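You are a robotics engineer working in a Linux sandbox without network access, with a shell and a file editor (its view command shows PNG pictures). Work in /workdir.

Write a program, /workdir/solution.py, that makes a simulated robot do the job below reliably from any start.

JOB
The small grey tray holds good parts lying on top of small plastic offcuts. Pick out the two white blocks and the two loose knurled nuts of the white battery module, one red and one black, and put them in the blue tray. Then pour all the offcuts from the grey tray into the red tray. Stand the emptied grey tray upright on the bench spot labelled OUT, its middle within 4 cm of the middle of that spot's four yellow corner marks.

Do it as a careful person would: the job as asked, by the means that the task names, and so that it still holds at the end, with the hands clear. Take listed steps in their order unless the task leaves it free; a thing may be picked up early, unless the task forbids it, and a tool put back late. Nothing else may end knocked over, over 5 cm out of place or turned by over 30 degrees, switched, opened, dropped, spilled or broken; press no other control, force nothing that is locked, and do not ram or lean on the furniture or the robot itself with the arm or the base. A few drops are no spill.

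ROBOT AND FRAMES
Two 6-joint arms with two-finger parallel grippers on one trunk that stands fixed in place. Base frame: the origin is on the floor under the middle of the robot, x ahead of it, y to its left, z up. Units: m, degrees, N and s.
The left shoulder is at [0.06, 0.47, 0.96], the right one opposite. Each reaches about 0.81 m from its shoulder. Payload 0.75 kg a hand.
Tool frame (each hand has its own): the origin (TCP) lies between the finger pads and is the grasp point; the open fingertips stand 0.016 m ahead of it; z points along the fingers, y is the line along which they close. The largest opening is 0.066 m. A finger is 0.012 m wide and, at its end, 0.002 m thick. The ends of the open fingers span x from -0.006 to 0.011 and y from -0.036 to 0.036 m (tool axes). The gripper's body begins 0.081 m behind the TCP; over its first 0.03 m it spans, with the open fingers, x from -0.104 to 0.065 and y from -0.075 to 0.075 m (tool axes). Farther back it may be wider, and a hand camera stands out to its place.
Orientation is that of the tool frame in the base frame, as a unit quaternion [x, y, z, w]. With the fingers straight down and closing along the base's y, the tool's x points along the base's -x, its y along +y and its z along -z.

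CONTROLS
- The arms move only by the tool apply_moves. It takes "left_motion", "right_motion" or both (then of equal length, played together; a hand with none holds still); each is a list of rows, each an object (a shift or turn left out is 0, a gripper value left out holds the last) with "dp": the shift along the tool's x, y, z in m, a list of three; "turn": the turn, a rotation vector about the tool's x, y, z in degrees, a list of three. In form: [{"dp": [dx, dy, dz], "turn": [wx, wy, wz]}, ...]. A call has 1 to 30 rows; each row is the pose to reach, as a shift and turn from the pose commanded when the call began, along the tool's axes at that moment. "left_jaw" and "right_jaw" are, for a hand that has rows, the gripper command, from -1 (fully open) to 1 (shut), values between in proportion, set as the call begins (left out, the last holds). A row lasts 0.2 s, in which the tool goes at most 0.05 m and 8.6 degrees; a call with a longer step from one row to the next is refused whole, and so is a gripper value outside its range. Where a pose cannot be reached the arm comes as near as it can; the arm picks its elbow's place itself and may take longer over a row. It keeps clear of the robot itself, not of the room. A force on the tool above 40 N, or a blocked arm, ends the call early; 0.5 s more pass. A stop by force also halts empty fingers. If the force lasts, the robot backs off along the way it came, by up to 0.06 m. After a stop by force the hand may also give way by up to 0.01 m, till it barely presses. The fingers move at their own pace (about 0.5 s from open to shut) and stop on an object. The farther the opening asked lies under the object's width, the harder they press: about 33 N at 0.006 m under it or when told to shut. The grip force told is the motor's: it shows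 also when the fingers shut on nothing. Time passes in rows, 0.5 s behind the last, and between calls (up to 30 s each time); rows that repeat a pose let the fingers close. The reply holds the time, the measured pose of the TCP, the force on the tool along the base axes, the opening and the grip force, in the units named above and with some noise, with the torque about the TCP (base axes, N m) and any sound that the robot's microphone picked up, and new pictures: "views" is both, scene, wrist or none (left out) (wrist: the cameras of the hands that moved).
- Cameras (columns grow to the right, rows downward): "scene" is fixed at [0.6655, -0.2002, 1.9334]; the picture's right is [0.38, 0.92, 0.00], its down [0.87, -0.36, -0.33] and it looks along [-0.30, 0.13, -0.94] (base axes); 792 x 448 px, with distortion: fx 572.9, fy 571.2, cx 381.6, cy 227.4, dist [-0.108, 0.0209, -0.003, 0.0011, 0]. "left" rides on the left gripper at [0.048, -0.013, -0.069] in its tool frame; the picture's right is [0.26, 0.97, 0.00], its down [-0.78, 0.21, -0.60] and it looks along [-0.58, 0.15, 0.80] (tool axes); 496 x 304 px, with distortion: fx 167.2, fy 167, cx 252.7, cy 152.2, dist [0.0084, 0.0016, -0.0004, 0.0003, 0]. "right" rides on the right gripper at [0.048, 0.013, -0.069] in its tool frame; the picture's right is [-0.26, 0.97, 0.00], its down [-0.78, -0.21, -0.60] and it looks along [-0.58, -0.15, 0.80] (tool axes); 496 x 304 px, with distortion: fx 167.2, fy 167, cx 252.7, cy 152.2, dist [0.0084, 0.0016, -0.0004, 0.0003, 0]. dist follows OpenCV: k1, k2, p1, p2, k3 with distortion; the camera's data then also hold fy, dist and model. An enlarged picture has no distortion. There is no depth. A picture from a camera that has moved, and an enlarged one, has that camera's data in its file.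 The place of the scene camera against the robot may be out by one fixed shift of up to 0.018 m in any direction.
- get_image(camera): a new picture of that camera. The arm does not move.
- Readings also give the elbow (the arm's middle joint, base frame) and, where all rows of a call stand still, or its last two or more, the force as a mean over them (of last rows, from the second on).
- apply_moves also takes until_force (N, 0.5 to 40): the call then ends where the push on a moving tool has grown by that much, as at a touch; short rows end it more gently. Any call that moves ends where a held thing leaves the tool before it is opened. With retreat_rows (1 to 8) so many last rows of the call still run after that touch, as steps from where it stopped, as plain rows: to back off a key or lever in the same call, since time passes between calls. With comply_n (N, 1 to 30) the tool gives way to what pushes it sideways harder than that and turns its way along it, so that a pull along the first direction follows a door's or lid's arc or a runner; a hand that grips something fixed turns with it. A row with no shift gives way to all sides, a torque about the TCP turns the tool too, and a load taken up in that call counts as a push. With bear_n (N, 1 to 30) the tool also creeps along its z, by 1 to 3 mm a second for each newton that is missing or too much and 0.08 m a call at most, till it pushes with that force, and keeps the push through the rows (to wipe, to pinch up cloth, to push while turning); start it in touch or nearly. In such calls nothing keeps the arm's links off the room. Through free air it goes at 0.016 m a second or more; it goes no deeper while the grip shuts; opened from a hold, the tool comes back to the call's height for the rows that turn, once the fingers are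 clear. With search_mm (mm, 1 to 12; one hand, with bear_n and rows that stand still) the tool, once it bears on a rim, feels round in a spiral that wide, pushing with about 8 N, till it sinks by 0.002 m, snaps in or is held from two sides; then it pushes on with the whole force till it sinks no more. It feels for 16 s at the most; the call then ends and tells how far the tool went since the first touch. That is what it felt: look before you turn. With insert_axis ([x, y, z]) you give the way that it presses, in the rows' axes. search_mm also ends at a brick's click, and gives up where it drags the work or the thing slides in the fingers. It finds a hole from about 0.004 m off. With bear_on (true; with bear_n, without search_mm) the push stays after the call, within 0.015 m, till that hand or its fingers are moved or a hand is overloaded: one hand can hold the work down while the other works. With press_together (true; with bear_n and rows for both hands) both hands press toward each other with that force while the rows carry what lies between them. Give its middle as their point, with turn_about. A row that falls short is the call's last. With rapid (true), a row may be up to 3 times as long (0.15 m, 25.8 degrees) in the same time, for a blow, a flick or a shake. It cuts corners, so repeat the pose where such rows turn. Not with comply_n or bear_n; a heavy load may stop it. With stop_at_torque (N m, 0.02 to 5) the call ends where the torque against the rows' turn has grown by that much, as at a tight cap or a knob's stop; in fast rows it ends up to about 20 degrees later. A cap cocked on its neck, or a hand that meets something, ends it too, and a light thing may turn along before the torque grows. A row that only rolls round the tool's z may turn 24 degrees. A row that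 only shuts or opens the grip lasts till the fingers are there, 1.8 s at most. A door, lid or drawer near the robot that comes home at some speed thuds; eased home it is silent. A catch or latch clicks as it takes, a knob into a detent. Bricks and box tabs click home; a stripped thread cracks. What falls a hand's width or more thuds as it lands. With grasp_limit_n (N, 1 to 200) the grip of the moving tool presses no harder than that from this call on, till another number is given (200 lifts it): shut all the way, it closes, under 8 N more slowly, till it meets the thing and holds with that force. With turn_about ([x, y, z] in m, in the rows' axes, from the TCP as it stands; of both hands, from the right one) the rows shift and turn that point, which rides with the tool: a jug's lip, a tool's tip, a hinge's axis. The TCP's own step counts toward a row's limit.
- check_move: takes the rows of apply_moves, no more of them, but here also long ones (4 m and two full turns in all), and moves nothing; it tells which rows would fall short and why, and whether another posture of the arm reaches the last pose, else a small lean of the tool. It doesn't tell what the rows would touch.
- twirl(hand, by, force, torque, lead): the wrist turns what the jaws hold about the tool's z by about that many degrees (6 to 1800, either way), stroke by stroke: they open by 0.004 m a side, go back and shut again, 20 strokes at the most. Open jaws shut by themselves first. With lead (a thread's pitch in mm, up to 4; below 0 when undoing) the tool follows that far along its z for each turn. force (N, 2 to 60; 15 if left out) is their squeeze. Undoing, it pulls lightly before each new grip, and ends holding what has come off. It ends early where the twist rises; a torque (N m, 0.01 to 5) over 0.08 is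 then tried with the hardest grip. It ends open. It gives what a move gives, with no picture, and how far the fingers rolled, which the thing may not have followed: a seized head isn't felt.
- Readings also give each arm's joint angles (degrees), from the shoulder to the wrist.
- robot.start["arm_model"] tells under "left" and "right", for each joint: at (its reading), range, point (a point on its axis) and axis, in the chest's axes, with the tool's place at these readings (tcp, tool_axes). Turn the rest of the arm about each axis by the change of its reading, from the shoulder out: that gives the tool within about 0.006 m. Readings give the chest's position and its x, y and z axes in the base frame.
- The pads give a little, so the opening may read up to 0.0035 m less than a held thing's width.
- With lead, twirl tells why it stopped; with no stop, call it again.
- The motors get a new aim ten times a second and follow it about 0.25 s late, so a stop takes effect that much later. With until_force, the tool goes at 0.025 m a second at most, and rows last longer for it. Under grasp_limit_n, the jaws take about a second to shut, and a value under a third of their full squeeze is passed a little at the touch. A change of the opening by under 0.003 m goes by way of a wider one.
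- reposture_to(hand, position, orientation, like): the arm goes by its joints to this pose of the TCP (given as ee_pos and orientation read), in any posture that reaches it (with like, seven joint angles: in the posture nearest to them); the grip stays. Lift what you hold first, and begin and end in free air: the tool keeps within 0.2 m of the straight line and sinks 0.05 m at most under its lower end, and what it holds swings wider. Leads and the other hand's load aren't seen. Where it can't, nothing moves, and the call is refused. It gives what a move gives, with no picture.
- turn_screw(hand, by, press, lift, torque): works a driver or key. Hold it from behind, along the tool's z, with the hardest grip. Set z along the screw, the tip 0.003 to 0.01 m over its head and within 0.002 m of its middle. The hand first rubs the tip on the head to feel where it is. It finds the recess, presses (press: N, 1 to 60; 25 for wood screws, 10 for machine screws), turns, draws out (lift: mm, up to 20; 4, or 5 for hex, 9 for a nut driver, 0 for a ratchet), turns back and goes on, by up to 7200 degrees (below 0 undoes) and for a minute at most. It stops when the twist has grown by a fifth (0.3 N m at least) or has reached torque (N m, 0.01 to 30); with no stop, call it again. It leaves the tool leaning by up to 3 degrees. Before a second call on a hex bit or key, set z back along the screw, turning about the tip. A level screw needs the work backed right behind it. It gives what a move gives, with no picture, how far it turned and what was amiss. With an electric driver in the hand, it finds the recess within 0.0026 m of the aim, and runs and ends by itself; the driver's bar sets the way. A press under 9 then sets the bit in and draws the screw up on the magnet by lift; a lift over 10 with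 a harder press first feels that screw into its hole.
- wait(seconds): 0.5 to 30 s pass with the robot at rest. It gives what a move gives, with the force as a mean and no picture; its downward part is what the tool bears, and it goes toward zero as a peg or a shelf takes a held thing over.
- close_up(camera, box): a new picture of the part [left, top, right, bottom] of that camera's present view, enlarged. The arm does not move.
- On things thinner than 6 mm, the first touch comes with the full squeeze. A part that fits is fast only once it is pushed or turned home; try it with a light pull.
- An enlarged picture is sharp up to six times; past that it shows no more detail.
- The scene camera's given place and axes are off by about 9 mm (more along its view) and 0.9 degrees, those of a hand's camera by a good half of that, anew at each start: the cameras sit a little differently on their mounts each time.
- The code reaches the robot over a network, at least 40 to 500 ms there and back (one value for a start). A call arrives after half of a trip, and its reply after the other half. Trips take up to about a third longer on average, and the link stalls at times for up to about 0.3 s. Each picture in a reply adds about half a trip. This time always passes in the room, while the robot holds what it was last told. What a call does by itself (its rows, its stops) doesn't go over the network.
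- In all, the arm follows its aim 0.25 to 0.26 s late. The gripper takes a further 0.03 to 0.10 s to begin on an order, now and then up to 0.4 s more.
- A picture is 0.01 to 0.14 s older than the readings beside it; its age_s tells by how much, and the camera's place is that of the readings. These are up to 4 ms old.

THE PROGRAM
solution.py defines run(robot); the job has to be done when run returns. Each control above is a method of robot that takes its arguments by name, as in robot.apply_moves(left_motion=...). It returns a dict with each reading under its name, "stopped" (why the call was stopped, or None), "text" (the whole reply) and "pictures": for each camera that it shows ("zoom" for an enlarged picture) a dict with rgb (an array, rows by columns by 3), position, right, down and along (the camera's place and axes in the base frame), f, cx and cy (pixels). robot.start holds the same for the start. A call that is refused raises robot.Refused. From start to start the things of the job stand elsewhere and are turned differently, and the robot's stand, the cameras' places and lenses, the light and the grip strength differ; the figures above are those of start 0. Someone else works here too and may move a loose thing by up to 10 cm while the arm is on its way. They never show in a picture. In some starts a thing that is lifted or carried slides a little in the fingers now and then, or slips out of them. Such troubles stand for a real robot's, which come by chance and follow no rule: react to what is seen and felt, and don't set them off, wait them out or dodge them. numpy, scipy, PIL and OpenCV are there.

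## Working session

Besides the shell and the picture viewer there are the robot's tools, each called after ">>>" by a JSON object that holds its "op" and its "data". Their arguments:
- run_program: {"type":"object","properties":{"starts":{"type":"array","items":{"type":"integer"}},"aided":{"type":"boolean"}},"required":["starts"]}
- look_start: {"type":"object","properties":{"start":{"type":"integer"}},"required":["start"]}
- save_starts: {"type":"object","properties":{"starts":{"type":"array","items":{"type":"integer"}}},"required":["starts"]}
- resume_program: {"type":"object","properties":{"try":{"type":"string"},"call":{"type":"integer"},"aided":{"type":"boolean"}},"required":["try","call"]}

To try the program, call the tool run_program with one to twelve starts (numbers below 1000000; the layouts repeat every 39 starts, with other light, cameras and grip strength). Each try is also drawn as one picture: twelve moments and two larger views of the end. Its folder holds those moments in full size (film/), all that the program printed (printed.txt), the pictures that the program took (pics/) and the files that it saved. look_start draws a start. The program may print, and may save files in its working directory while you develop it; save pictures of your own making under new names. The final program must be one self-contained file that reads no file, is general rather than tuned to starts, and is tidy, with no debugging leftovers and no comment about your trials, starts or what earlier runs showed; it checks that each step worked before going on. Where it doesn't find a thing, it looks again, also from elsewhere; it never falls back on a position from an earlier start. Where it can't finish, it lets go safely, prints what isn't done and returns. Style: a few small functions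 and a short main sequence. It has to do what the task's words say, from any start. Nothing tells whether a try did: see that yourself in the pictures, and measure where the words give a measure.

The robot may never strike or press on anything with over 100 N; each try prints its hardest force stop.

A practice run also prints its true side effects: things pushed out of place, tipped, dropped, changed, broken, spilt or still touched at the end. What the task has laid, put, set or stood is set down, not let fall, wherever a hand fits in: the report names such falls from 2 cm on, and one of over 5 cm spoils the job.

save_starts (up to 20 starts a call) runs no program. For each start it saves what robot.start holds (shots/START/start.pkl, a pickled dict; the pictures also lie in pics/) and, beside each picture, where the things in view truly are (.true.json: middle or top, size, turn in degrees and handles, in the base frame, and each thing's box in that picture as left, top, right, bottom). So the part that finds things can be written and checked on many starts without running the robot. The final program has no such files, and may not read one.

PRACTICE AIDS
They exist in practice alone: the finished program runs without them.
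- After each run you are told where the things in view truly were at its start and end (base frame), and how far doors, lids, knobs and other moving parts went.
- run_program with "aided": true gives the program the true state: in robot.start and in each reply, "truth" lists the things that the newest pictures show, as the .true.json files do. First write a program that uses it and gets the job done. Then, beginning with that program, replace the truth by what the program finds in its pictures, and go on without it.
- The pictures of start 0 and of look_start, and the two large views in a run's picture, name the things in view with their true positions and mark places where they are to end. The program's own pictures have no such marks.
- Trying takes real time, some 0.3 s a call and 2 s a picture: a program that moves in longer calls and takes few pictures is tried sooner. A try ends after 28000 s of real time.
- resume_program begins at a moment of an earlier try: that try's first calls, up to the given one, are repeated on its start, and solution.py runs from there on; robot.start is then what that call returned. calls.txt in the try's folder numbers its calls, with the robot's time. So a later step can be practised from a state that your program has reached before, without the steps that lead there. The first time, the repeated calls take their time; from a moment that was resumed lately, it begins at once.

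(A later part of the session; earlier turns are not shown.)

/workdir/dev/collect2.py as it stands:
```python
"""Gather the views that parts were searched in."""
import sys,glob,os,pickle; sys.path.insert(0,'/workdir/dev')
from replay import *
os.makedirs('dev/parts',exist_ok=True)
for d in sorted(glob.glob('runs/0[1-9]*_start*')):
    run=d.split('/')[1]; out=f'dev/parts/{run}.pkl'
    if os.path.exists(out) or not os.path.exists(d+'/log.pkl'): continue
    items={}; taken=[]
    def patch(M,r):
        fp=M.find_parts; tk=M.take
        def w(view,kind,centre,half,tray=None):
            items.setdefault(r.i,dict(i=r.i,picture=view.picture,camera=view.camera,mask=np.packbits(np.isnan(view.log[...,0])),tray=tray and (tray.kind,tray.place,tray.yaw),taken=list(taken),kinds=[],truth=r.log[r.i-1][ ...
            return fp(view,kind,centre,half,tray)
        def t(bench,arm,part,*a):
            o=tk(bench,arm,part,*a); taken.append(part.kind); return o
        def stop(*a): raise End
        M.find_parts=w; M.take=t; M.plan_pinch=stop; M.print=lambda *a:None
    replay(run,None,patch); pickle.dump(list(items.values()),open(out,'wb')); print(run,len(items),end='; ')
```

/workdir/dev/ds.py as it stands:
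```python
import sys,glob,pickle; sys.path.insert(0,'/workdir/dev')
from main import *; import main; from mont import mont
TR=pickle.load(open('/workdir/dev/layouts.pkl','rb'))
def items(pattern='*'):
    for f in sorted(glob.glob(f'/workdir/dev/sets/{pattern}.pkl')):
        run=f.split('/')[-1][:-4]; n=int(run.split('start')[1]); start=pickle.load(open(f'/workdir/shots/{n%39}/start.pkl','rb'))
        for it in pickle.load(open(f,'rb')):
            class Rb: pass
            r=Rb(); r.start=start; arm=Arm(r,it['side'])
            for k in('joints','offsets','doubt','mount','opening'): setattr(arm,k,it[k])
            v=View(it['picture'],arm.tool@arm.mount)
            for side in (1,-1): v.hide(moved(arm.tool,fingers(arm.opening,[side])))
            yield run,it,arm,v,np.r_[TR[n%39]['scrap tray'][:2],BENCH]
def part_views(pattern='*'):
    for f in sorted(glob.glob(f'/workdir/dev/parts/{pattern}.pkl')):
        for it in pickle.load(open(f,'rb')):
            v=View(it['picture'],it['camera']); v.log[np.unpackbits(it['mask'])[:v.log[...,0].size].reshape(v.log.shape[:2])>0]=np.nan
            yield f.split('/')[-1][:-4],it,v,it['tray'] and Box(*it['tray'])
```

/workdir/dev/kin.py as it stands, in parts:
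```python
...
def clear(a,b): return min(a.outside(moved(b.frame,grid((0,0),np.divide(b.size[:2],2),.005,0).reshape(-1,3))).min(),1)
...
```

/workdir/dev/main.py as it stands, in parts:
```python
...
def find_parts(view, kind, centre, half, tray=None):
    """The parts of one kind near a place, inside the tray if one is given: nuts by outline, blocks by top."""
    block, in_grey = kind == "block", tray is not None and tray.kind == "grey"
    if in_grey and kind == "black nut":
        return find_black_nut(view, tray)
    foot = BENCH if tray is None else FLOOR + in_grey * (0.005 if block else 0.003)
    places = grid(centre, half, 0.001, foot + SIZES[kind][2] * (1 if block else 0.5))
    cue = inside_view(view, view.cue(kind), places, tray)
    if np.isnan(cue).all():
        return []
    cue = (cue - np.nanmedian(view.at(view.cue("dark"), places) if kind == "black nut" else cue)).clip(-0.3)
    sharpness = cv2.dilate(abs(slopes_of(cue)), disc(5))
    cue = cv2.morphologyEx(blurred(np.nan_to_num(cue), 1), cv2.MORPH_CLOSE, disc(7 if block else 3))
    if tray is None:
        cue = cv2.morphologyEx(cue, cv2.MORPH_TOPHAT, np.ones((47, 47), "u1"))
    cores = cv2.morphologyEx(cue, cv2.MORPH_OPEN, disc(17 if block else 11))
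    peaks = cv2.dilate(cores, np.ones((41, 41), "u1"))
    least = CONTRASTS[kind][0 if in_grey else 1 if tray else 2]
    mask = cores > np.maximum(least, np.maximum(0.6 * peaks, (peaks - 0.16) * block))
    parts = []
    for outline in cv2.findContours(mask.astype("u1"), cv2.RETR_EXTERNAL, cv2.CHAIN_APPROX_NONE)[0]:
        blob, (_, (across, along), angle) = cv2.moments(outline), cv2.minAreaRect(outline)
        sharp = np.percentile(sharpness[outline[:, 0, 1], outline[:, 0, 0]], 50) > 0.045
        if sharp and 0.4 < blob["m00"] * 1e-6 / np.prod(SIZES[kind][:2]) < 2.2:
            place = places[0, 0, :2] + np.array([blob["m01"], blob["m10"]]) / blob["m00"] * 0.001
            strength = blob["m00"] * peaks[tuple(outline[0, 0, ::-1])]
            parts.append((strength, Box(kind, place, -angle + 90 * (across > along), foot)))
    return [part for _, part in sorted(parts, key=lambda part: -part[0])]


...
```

View /workdir/dev/a.png

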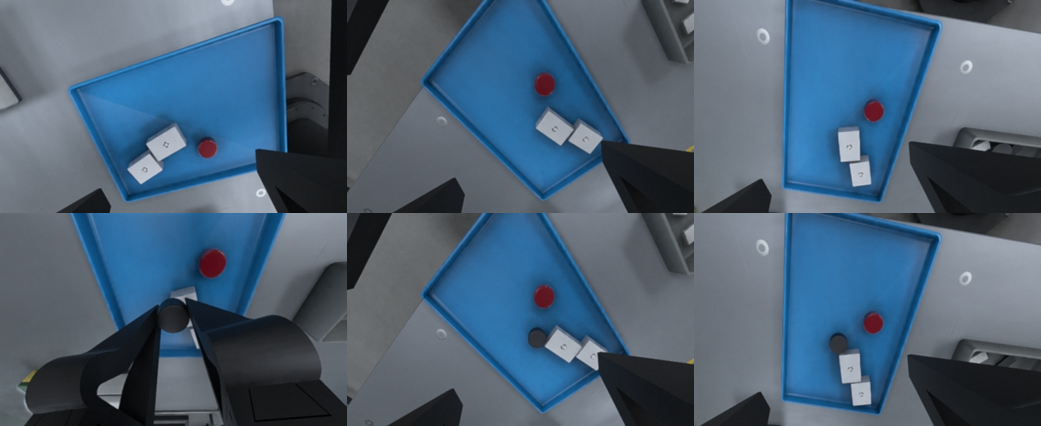

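```bash
cd /workdir; python dev/collect2.py > /dev/null; cat > dev/t49.py <<'EOF'
from ds import *
import inspect
src=inspect.getsource(find_parts).replace("        if sharp and 0.4 <","        REC.append((blob['m00']/988,max(across,along),min(across,along),sharp))\n        if sharp and 0.4 <")
main.REC=REC=[]; exec(src,main.__dict__)
R={}
for run,it,v,tray in part_views('02*'):
    if 'block' not in it['kinds'] or not tray: continue
    REC.clear(); main.find_parts(v,'block',tray.place,.6*tray.size[0],tray)
    for r in REC:
        if r[3] and r[0]>.4: R.setdefault(tray.kind,[]).append((round(r[0],2),round(r[1]),round(r[2]),run[-8:],it['i']))
for k,a in R.items():
    b=sorted(x for x in a if 'rt124' not in x[3]); print(k,len(b),np.percentile([x[0] for x in b],[0,5,50,95,99]),b[-5:],'len',sorted(x[1] for x in b)[-8:])
    print('  124:',sorted(x[:3] for x in a if 'rt124' in x[3])[::5])
EOF
python dev/t49.py
```

```text
grey 218 [0.42  0.547 0.64  0.77  0.8  ] [(0.79, 36, 25, 'start112', 17), (0.8, 35, 25, 'start110', 18), (0.8, 35, 26, 'start117', 18), (0.8, 35, 26, 'start123', 18), (0.82, 35, 25, 'start126', 18)] len [35, 35, 35, 35, 35, 35, 35, 36]
  124: [(0.49, 24, 23), (0.74, 34, 25)]
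blue 363 [0.4    0.72   0.8    0.879  0.8938] [(0.89, 40, 25, 'start122', 85), (0.9, 39, 25, '_start61', 262), (0.9, 40, 25, '_start63', 107), (0.9, 41, 25, 'start122', 67), (0.92, 41, 25, '_start63', 107)] len [40, 40, 40, 40, 40, 40, 41, 41]
  124: [(0.69, 35, 24), (1.22, 61, 29), (1.26, 63, 29), (1.29, 64, 29), (1.59, 78, 28), (1.6, 78, 29), (1.61, 78, 29), (1.64, 78, 30), (1.64, 79, 29), (1.66, 79, 30)]
```

```bash
cd /workdir; wc -l dev/main.py; sed -n 1,420p dev/main.py
```

```text
1231 dev/main.py
"""Sort the good parts into the blue tray, pour the offcuts into the red one, stand the grey one on OUT.

Lengths are in metres, angles in degrees, poses are 4 x 4 matrices in the base frame.
"""
from collections import Counter
from contextlib import suppress
from itertools import product

import cv2
import numpy as np
from scipy.spatial.transform import Rotation

BENCH, FLOOR, WALL = 0.88, 0.884, 0.003
CLUTTER_TOP = BENCH + 0.08
UP = np.array([0.0, 0.0, 1.0])
SIZES = {"grey": (0.12, 0.075, 0.04), "blue": (0.22, 0.15, 0.02), "red": (0.28, 0.17, 0.04),
         "block": (0.038, 0.026, 0.02), "red nut": (0.023, 0.023, 0.014),
         "black nut": (0.023, 0.023, 0.014)}
VIEW_FROM = {"grey": 0.175, "blue": 0.3, "red": 0.35}
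TRAY_AREA = (0.48, 0), (0.28, 0.7)
GOOD_PARTS = Counter({"block": 2, "red nut": 1, "black nut": 1})
# The least contrast that a part shows in the grey tray, in the blue one and on the bench.
CONTRASTS = {"block": (0.65, 0.65, 0.1), "red nut": (0.3, 0.25, 0.25), "black nut": (None, 0.4, 0.35)}

UPPER_ARM, FOREARM, HAND, ELBOW_BEND, JAW = 0.3059, 0.3, 0.2, 11.25, 0.066
# The joint ranges in use; the wrist's bend is kept away from straight.
LIMITS = np.array([[-165, -96, 30, -165, 20, -165], [165, 62, 164, 165, 118, 165]])
EASY_ELBOW = 42
SLACK = np.array([[4, 3, 6, 4, 8, 4], [4, 3, 6, 4, 3, 4]])
# How far friction and weight leave each joint from its aim after it has moved down or up its range.
LAG = np.array([[0.15, 2.5, 1.0, 0.1, 0.1, 0.25], [-0.15, 0.25, 0.15, -0.1, -0.35, -0.2]])
# Outer points of the hand behind the fingers, in the tool frame: camera, rail, bracket and wrist.
BODY = np.array([(x, y * side, z) for side in (-1, -0.5, 0, 0.5, 1) for x, y, z in (
    (0.05, 0.03, -0.064), (0.066, 0.03, -0.08), (0.066, 0.03, -0.095), (0.066, 0.03, -0.11),
    (0.025, 0.075, -0.075), (-0.025, 0.075, -0.075), (0.025, 0.075, -0.11), (-0.025, 0.075, -0.11),
    (-0.104, 0.045, -0.09), (-0.13, 0.045, -0.115), (-0.12, 0.045, -0.15),
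    (0.045, 0.045, -0.2), (-0.045, 0.045, -0.2), (0.045, 0.045, -0.24), (-0.045, 0.045, -0.24))])
PAD = np.array([0.0033, 0.0, 0.016])
PINCH_OPENING, RELEASE = 0.018, 0.011


class Trouble(Exception):
    """A step did not work out."""


# ---------------------------------------------------------------- geometry

def turn(axis, angle):
    return cv2.Rodrigues(np.radians(angle) * np.asarray(axis, float))[0]


def spin(angle):
    return turn(UP, angle)


def pitch(angle):
    return turn((0, 1, 0), angle)


def aim(heading, tilt=0, roll=0):
    """Tool axes with the fingers tilted from straight down towards a heading."""
    return spin(heading) @ pitch(180 - tilt) @ spin(roll)


def bearing(vector):
    return np.degrees(np.arctan2(vector[1], vector[0]))


def apart(a, b):
    """The distance between places, seen from above."""
    return np.linalg.norm((a - b)[..., :2], axis=-1)


def wrap(angle, period=360):
    return (angle + period / 2) % period - period / 2


def pose(place, axes):
    return np.vstack([np.column_stack([axes, place]), [0, 0, 0, 1]])


def height_of(frame):
    return frame[2, 3]


def raised(frame, height):
    return pose(frame[:3, 3] + UP * height, frame[:3, :3])


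def moved(frame, points):
    return points @ frame[:3, :3].T + frame[:3, 3]


def difference(a, b):
    """The shift and turn from pose a to pose b, along a's axes."""
    step = np.linalg.inv(a) @ b
    return step[:3, 3], Rotation.from_matrix(step[:3, :3]).as_rotvec(degrees=True)


def straight(poses, step, angle):
    """Evenly spaced poses along straight lines through the given ones, without the first."""
    path = []
    for a, b in zip(poses, poses[1:]):
        shift, twist = difference(a, b)
        count = int(max(np.linalg.norm(shift) / step, np.linalg.norm(twist) / angle)) + 1
        path += [a @ pose(shift * s, turn(twist, s)) for s in np.arange(1, count + 1) / count]
    return path


def finger_point(side, opening, back, front, outer):
    """A corner of a finger's cross-section, this far back from its tip."""
    return (0.0081 + 0.209 * back if front else -0.0015 - 0.363 * back,
            side * (opening / 2 + (0.0027 + 0.411 * back if outer else 0.1 * back)), 0.016 - back)


def fingers(opening, sides=(1, -1)):
    return np.array([finger_point(side, opening, back, front, outer) for side, back, front, outer
                     in product(sides, np.arange(0, 0.062, 0.003), (0, 1), (0, 1))])


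class Box:
    """A tray or a part."""

    def __init__(self, kind, place, yaw, foot=BENCH):
        self.kind, self.size, self.yaw = kind, SIZES[kind], yaw
        self.place = np.array([place[0], place[1], foot])
        self.frame = pose(self.place, spin(yaw))
        self.top = foot + self.size[2]
        self.name = kind if kind in GOOD_PARTS else f"{kind} tray"

    def outside(self, points):
        """How far points lie outside the box, seen from above; negative inside."""
        local = np.abs((points - self.place) @ self.frame[:3, :2]) - np.divide(self.size[:2], 2)
        return local.max(-1) if "nut" not in self.kind else \
            np.linalg.norm((points - self.place)[..., :2], axis=-1) - self.size[0] / 2

    def hull(self):
        """Points on its outer surface, with rounded corners and edges, in its own frame."""
        (length, width, height), radius = self.size, 0.005
        rings = ((0.0015, height), (0.0004, height - 0.0004), (0, height - 0.0015), (0, 0.0015), (0.0015, 0))
        return np.array([(a * (length / 2 - radius + (radius - inset) * np.cos(angle)),
                          b * (width / 2 - radius + (radius - inset) * np.sin(angle)), z)
                         for a, b, angle, (inset, z)
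                         in product((1, -1), (1, -1), np.radians([0, 30, 60, 90]), rings)])

    def corners(self):
        points = np.array(list(product((-0.5, 0, 0.5), (-0.5, 0, 0.5), (0, 1))))
        points[points[:, :2].all(1), :2] *= 0.71 if "nut" in self.kind else 1
        return points * self.size


# ---------------------------------------------------------------- pictures

def sample(image, pixels):
    flat = pixels.reshape(len(pixels), -1, 2).astype("f4")
    values = cv2.remap(image, flat[..., 0], flat[..., 1], cv2.INTER_LINEAR, borderValue=(np.nan,) * 4)
    return values.reshape(pixels.shape[:-1] + image.shape[2:])


def grid(centre, half, step, z):
    xs, ys = [c + step * np.arange(-round(h / step), round(h / step) + 1)
              for c, h in zip(centre, np.broadcast_to(half, 2))]
    return np.stack(np.meshgrid(xs, ys, [z], indexing="ij"), -1)[:, :, 0]


def disc(width):
    return cv2.getStructuringElement(cv2.MORPH_ELLIPSE, (width, width))


def blurred(image, radius):
    return cv2.GaussianBlur(image, (0, 0), radius)


def peak_of(score):
    return np.unravel_index(score.argmax(), score.shape)


def camera_of(picture):
    return pose(picture["position"], np.transpose([picture[k] for k in ("right", "down", "along")]))


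class View:
    """A picture, as white-balanced logarithms of its colours, and the pose of its camera."""

    def __init__(self, picture, camera):
        self.picture, self.camera = picture, camera
        self.log = np.log(blurred(picture["rgb"].astype("f4"), 0.8) + 8)
        tints = (self.log - self.log.mean(2, keepdims=True))[::4, ::4].reshape(-1, 3)
        neutral = (abs(tints).max(1) < 0.2) & (self.log[::4, ::4, 1].ravel() > 4)
        self.log -= np.median(tints[neutral], 0) if neutral.any() else 0

    def pixels(self, points, camera=None):
        camera, lens = self.camera if camera is None else camera, self.picture
        ray = (points - camera[:3, 3]) @ camera[:3, :3]
        x, y = np.moveaxis(ray[..., :2] / np.maximum(ray[..., 2:], 1e-3), -1, 0)
        k1, k2, p1, p2, k3 = lens.get("dist", np.zeros(5))
        r = np.minimum(x * x + y * y, 4)
        gain = 1 + r * (k1 + r * (k2 + r * k3))
        u = x * gain + 2 * p1 * x * y + p2 * (r + 2 * x * x)
        v = y * gain + p1 * (r + 2 * y * y) + 2 * p2 * x * y
        return np.stack([lens["cx"] + lens["f"] * u, lens["cy"] + lens.get("fy", lens["f"]) * v], -1)

    def at(self, image, points):
        return sample(image, self.pixels(points))

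    def hide(self, points, margin=7):
        """Blank out what the hull of these points covers."""
        mask = np.zeros(self.log.shape[:2], "u1")
        cv2.fillConvexPoly(mask, cv2.convexHull(self.pixels(points).clip(-9e3, 9e3).astype("i4")), 1)
        self.log[cv2.dilate(mask, disc(margin)) > 0] = np.nan

    def cue(self, name):
        """An image that is high where the named colour is."""
        r, g, b = np.moveaxis(self.log, 2, 0)
        red, olive, dark = r - np.maximum(g, b), 0.3 * r + 0.7 * g - b, -self.log.max(2)
        olive = np.where((red > 0.25) | (b - r > 0.3), np.nan, olive)
        return {"red": red.clip(0, 0.8) * 2, "blue": np.minimum(b - r, 2 * (b - g) + 0.1).clip(0, 0.6) * 3,
                "grey": olive * 12 + dark * 1.2, "yellow": np.minimum(r, g) - b, "dark": dark, "olive": olive,
                "block": self.log.min(2), "red nut": red.clip(0, 0.17) * 3.5,
                "black nut": np.where(np.ptp(self.log, axis=2) > 0.5, -6, dark)}[name]

    def zoom_box(self, points):
        pixels, (rows, columns) = self.pixels(points), self.log.shape[:2]
        low = pixels.min(0).clip(0, (columns - 40, rows - 40))
        return [int(v) for v in (*low, *pixels.max(0).clip(low + 39, (columns - 1, rows - 1)))]


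def side_contrasts(view, kind, centre, half, step, yaws):
    """For each yaw, side and place on a grid: how well the picture shows that side of a tray there."""
    size, cue = SIZES[kind], view.cue(kind)
    pad = int(np.hypot(*size[:2]) / 2 / step) + 4
    places = grid(centre, half, step, BENCH)
    around = grid(centre, np.add(half, pad * step), step, BENCH)
    planes = [view.at(cue, around + UP * z) for z in (0, size[2])]

    def shifted(plane, shift):
        i, j = np.round(shift[:2] / step).astype(int) + pad
        return plane[i:i + places.shape[0], j:j + places.shape[1]]

    def contrast(yaw, side):
        out, along = spin(yaw + 90 * side).T[:2]
        depth, length = size[side % 2] / 2, size[1 - side % 2]
        spots = out * depth + np.outer(np.linspace(-0.42, 0.42, 5) * length, along)
        foot, rim = [np.mean([np.nan_to_num(shifted(plane, spot - 1.4 * step * out)
                                            - shifted(plane, spot + 1.4 * step * out)).clip(-1, 1)
                              for spot in spots], 0) for plane in planes]
        return np.where((view.camera[:3, 3] - places) @ out > depth, foot, rim)

    return np.array([[contrast(yaw, side) for side in range(4)] for yaw in yaws])


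def find_tray(view, kind, centre, half, yaw=90, bonus=None):
    """The tray whose outline suits the view best, or None."""
    step = 0.004 if kind == "grey" else 0.006
    places, yaws = grid(centre, half, step, BENCH), yaw + np.arange(-90, 90, 5)
    sides = side_contrasts(view, kind, centre, half, step, yaws)
    score = (sides.sum(1) + sides.min(1)) / 5
    peak = peak_of(score + (bonus(places) if bonus else 0))
    return Box(kind, places[peak[1:]], yaws[peak[0]]) if score[peak] > 0.3 else None


def red_speck_near(view, places):
    """A small bonus for places near a red thing of a nut's size."""
    red = np.nan_to_num(view.at(view.cue("red"), places + UP * 0.02))
    specks = cv2.morphologyEx(cv2.morphologyEx(red, cv2.MORPH_OPEN, disc(3)), cv2.MORPH_TOPHAT, disc(11))
    return 0.25 * cv2.dilate(specks.clip(0, 1), disc(23))


def find_spot(view, centre, half):
    """The middle of the four yellow corner marks that have the word OUT before them, or None."""
    places = grid(centre, np.add(half, (0.09, 0.13)), 0.002, BENCH)
    yellow, dark = [view.at(view.cue(name), places) for name in ("yellow", "dark")]
    yellow, dark = [cv2.morphologyEx(np.nan_to_num(image, nan=np.nanmedian(image)), cv2.MORPH_TOPHAT, disc(9))
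                    for image in (yellow, dark)]
    marks, word = np.zeros((2, 91, 131), "f4")
    for a, b in product((1, -1), (1, -1)):
        cv2.polylines(marks, [np.array([(56, 18), (56, 28), (46, 28)]) * (a, b) + (65, 45)], False, 1, 2)
    letters = np.zeros((60, 160), "u1")
    cv2.putText(letters, "OUT", (0, 55), cv2.FONT_HERSHEY_SIMPLEX, 2.5, 255, 10)
    x, y, w, h = cv2.boundingRect(letters)
    word[7:14, 55:75] = cv2.resize(letters[y:y + h, x:x + w], (20, 7), interpolation=cv2.INTER_AREA)[::-1, ::-1]
    word = blurred(word, 0.8)[3:18, 45:85]
    reading = cv2.dilate(cv2.matchTemplate(dark, word, cv2.TM_CCOEFF_NORMED), disc(7))
    corners = cv2.matchTemplate(yellow.clip(0, 0.25) / 0.25, marks / marks.sum(), cv2.TM_CCORR)
    reading = reading[3:, 45:][:corners.shape[0], :corners.shape[1]]
    i, j = peak_of(corners.clip(0, 0.3) + 0.3 * corners + reading)
    return places[i + 45, j + 65] if corners[i, j] > 0.12 and reading[i, j] > 0.45 else None


def slopes_of(image):
    """The gradient of an image as complex numbers, per pixel."""
    return np.nan_to_num(cv2.Sobel(image, -1, 1, 0) + 1j * cv2.Sobel(image, -1, 0, 1)) / 8


def roundness(image, radius):
    """For each pixel, how well the image's edges follow what is in view of a circle around it."""
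    slopes, steps = slopes_of(image), np.arange(-radius - 3, radius + 4)
    edges, spokes = slopes ** 2 / (abs(slopes) ** 2 + 0.02 ** 2), steps + 1j * steps[:, None]
    ring = np.exp(-0.5 * ((abs(spokes) - radius) / 0.7) ** 2)
    in_view = cv2.filter2D(cv2.erode(np.isfinite(image).astype("f4"), disc(3)), -1, ring / ring.sum())
    ring = ring / ring.sum() * np.exp(2j * np.angle(spokes))
    match = cv2.filter2D(edges.real, -1, ring.real) + cv2.filter2D(edges.imag, -1, ring.imag)
    return match / np.maximum(in_view, 0.6) * (in_view > 0.4) * np.isfinite(image)


def inside_view(view, image, places, tray):
    """The image at these places, blank where they are outside the tray or behind its walls."""
    values, eye = view.at(image, places), view.camera[:3, 3]
    if tray:
        mouth = eye + (places - eye) * (tray.top - eye[2]) / (places[0, 0, 2] - eye[2])
        values[(tray.outside(mouth) > -WALL - 0.001) | (tray.outside(places) > -WALL)] = np.nan
    return values


def find_black_nut(view, tray):
    """The black nut in the grey tray: as bluish as the dark offcuts, but with a round top or a ribbed side."""
    places = grid(tray.place, 0.07, 0.0007, FLOOR + 0.015)
    dark, olive = [inside_view(view, view.cue(name), places, tray) for name in ("dark", "olive")]
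    if np.isnan(olive).all():
        return []
    white, floor = np.nanpercentile(dark, (2, 65))
    olive[floor - dark > np.clip(0.7 * (floor - white), 0.65, 0.9)] = np.nan
    tint = blurred(np.where(np.isnan(dark), 1, np.nan_to_num((np.nanmedian(olive) - olive) / 0.04, nan=-1)), 2)
    top = roundness(dark, 16) + 0.5 * cv2.erode(tint, disc(25)).clip(None, 1)
    if top.max() > 0.82:
        return [Box("black nut", places[peak_of(top)], 0, FLOOR + 0.003)]
    ribs = cv2.medianBlur((abs(slopes_of(blurred(dark, 1.2))) * 2000).clip(0, 100).astype("u1"), 19)
    bulk = blurred((tint * np.isfinite(dark)).clip(0, 0.8), 7)
    side = cv2.dilate(ribs * bulk ** 2 * cv2.erode(tint, disc(19)).clip(0, 0.5), disc(15)) > 18
    return [Box("black nut", places[peak_of(bulk * side)], 0, FLOOR + 0.006)] if side.any() else []


def find_parts(view, kind, centre, half, tray=None):
    """The parts of one kind near a place, inside the tray if one is given: nuts by outline, blocks by top."""
    block, in_grey = kind == "block", tray is not None and tray.kind == "grey"
    if in_grey and kind == "black nut":
        return find_black_nut(view, tray)
    foot = BENCH if tray is None else FLOOR + in_grey * (0.005 if block else 0.003)
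    places = grid(centre, half, 0.001, foot + SIZES[kind][2] * (1 if block else 0.5))
    cue = inside_view(view, view.cue(kind), places, tray)
    if np.isnan(cue).all():
        return []
    cue = (cue - np.nanmedian(view.at(view.cue("dark"), places) if kind == "black nut" else cue)).clip(-0.3)
    sharpness = cv2.dilate(abs(slopes_of(cue)), disc(5))
    cue = cv2.morphologyEx(blurred(np.nan_to_num(cue), 1), cv2.MORPH_CLOSE, disc(7 if block else 3))
    if tray is None:
        cue = cv2.morphologyEx(cue, cv2.MORPH_TOPHAT, np.ones((47, 47), "u1"))
    cores = cv2.morphologyEx(cue, cv2.MORPH_OPEN, disc(17 if block else 11))
    peaks = cv2.dilate(cores, np.ones((41, 41), "u1"))
    least = CONTRASTS[kind][0 if in_grey else 1 if tray else 2]
    mask = cores > np.maximum(least, np.maximum(0.6 * peaks, (peaks - 0.16) * block))
    parts = []
    for outline in cv2.findContours(mask.astype("u1"), cv2.RETR_EXTERNAL, cv2.CHAIN_APPROX_NONE)[0]:
        blob, (_, (across, along), angle) = cv2.moments(outline), cv2.minAreaRect(outline)
        sharp = np.percentile(sharpness[outline[:, 0, 1], outline[:, 0, 0]], 50) > 0.045
        if sharp and 0.4 < blob["m00"] * 1e-6 / np.prod(SIZES[kind][:2]) < 2.2:
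            place = places[0, 0, :2] + np.array([blob["m01"], blob["m10"]]) / blob["m00"] * 0.001
            strength = blob["m00"] * peaks[tuple(outline[0, 0, ::-1])]
            parts.append((strength, Box(kind, place, -angle + 90 * (across > along), foot)))
    return [part for _, part in sorted(parts, key=lambda part: -part[0])]


def is_littered(view, tray):
    """Whether a tray's floor shows a small thing: sharp edges that run two ways close together."""
    floor = inside_view(view, view.cue("dark"), grid(tray.place, 0.07, 0.001, FLOOR + 0.003), tray)
    slopes = slopes_of(floor) * cv2.erode(np.isfinite(floor).astype("u1"), disc(13))
    edges = np.exp(2j * np.angle(slopes)) * (abs(slopes) > 0.05)
    count, *directions = [cv2.boxFilter(a, -1, (25, 25), normalize=False) for a in (abs(edges), edges.real, edges.imag)]
    return (count - np.hypot(*directions)).max() > 50


def edge_offsets(image, segments, reach):
    """Across each segment, where the image falls most steeply: normals, distances and strengths."""
    along = segments[:, 1] - segments[:, 0]
    normals = along[:, ::-1] * (1, -1) / (np.linalg.norm(along, axis=1, keepdims=True) + 1e-9)
    span = max(1, round(reach / 2)) + 1
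    steps = np.arange(-3 * reach - span, 3 * reach + span + 1) / 2
    points = (segments[:, 0, None, None] + np.linspace(0.1, 0.9, 5)[:, None, None] * along[:, None, None]
              + steps[:, None] * normals[:, None, None])
    profile = sample(image, points).mean(1)
    fall, steps = np.nan_to_num(profile[:, :-2 * span] - profile[:, 2 * span:]), steps[span:-span]
    peak = (fall * np.exp(-0.5 * (steps / reach) ** 2))[:, 1:-1].argmax(1) + 1
    a, b, c = [fall[np.arange(len(peak)), peak + k] for k in (-1, 0, 1)]
    fine = np.clip(0.25 * (a - c) / np.minimum(a - 2 * b + c, -1e-6), -0.5, 0.5)
    seen = np.isfinite(profile[:, len(steps) // 2:][:, :2 * span + 1]).all(1)
    return normals, steps[peak] + fine, np.where(seen, b, np.nan)


def fit_edges(image, model, start, information, reaches, least):
    """Adjust a model's parameters till its edges lie on the image's.

    model(x) gives a function from parameters near x to segments in pixels. Returns the parameters,
    their information matrix, and which segments matched and which were in view.
    """
    x = np.array(start, float)
    for reach in reaches:
        edges = model(x)
        middles = edges(x).mean(1)
        normals, offsets, strength = edge_offsets(image, edges(x), reach)
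        slopes = np.transpose([((edges(x + nudge).mean(1) - middles) * normals).sum(1) * 1e5
                               for nudge in np.eye(len(x)) * 1e-5])
        trust = np.where(strength > least, np.minimum(strength / least / 2, 1), 0) ** 2
        change = np.zeros(len(x))
        for _ in range(4):
            weights = trust / (max(0.5, reach / 4) ** 2 + (offsets - slopes @ change) ** 2)
            total = slopes.T @ (weights[:, None] * slopes) + information
            change = np.linalg.solve(total, slopes.T @ (weights * offsets) - information @ (x - start))
        x += change
    matched = (trust > 0) & (abs(offsets - slopes @ change) < 0.7 * reach)
    return x, total, matched, np.isfinite(strength)


def silhouette(points, eye, count=80):
    """Segments in space along the outline of a convex body as an eye sees it."""
    gaze = points.mean(0) - eye
    rays = (points - eye) @ aim(bearing(gaze), np.degrees(np.arctan2(np.hypot(*gaze[:2]), -gaze[2])))
    flat = (rays[:, :2] / rays[:, 2:]).astype("f4")
    ring = cv2.convexHull(flat, returnPoints=False)[:, 0]
    ring = np.r_[ring, ring[0]]
    way = np.r_[0, np.linalg.norm(np.diff(flat[ring], axis=0), axis=1).cumsum()]
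```

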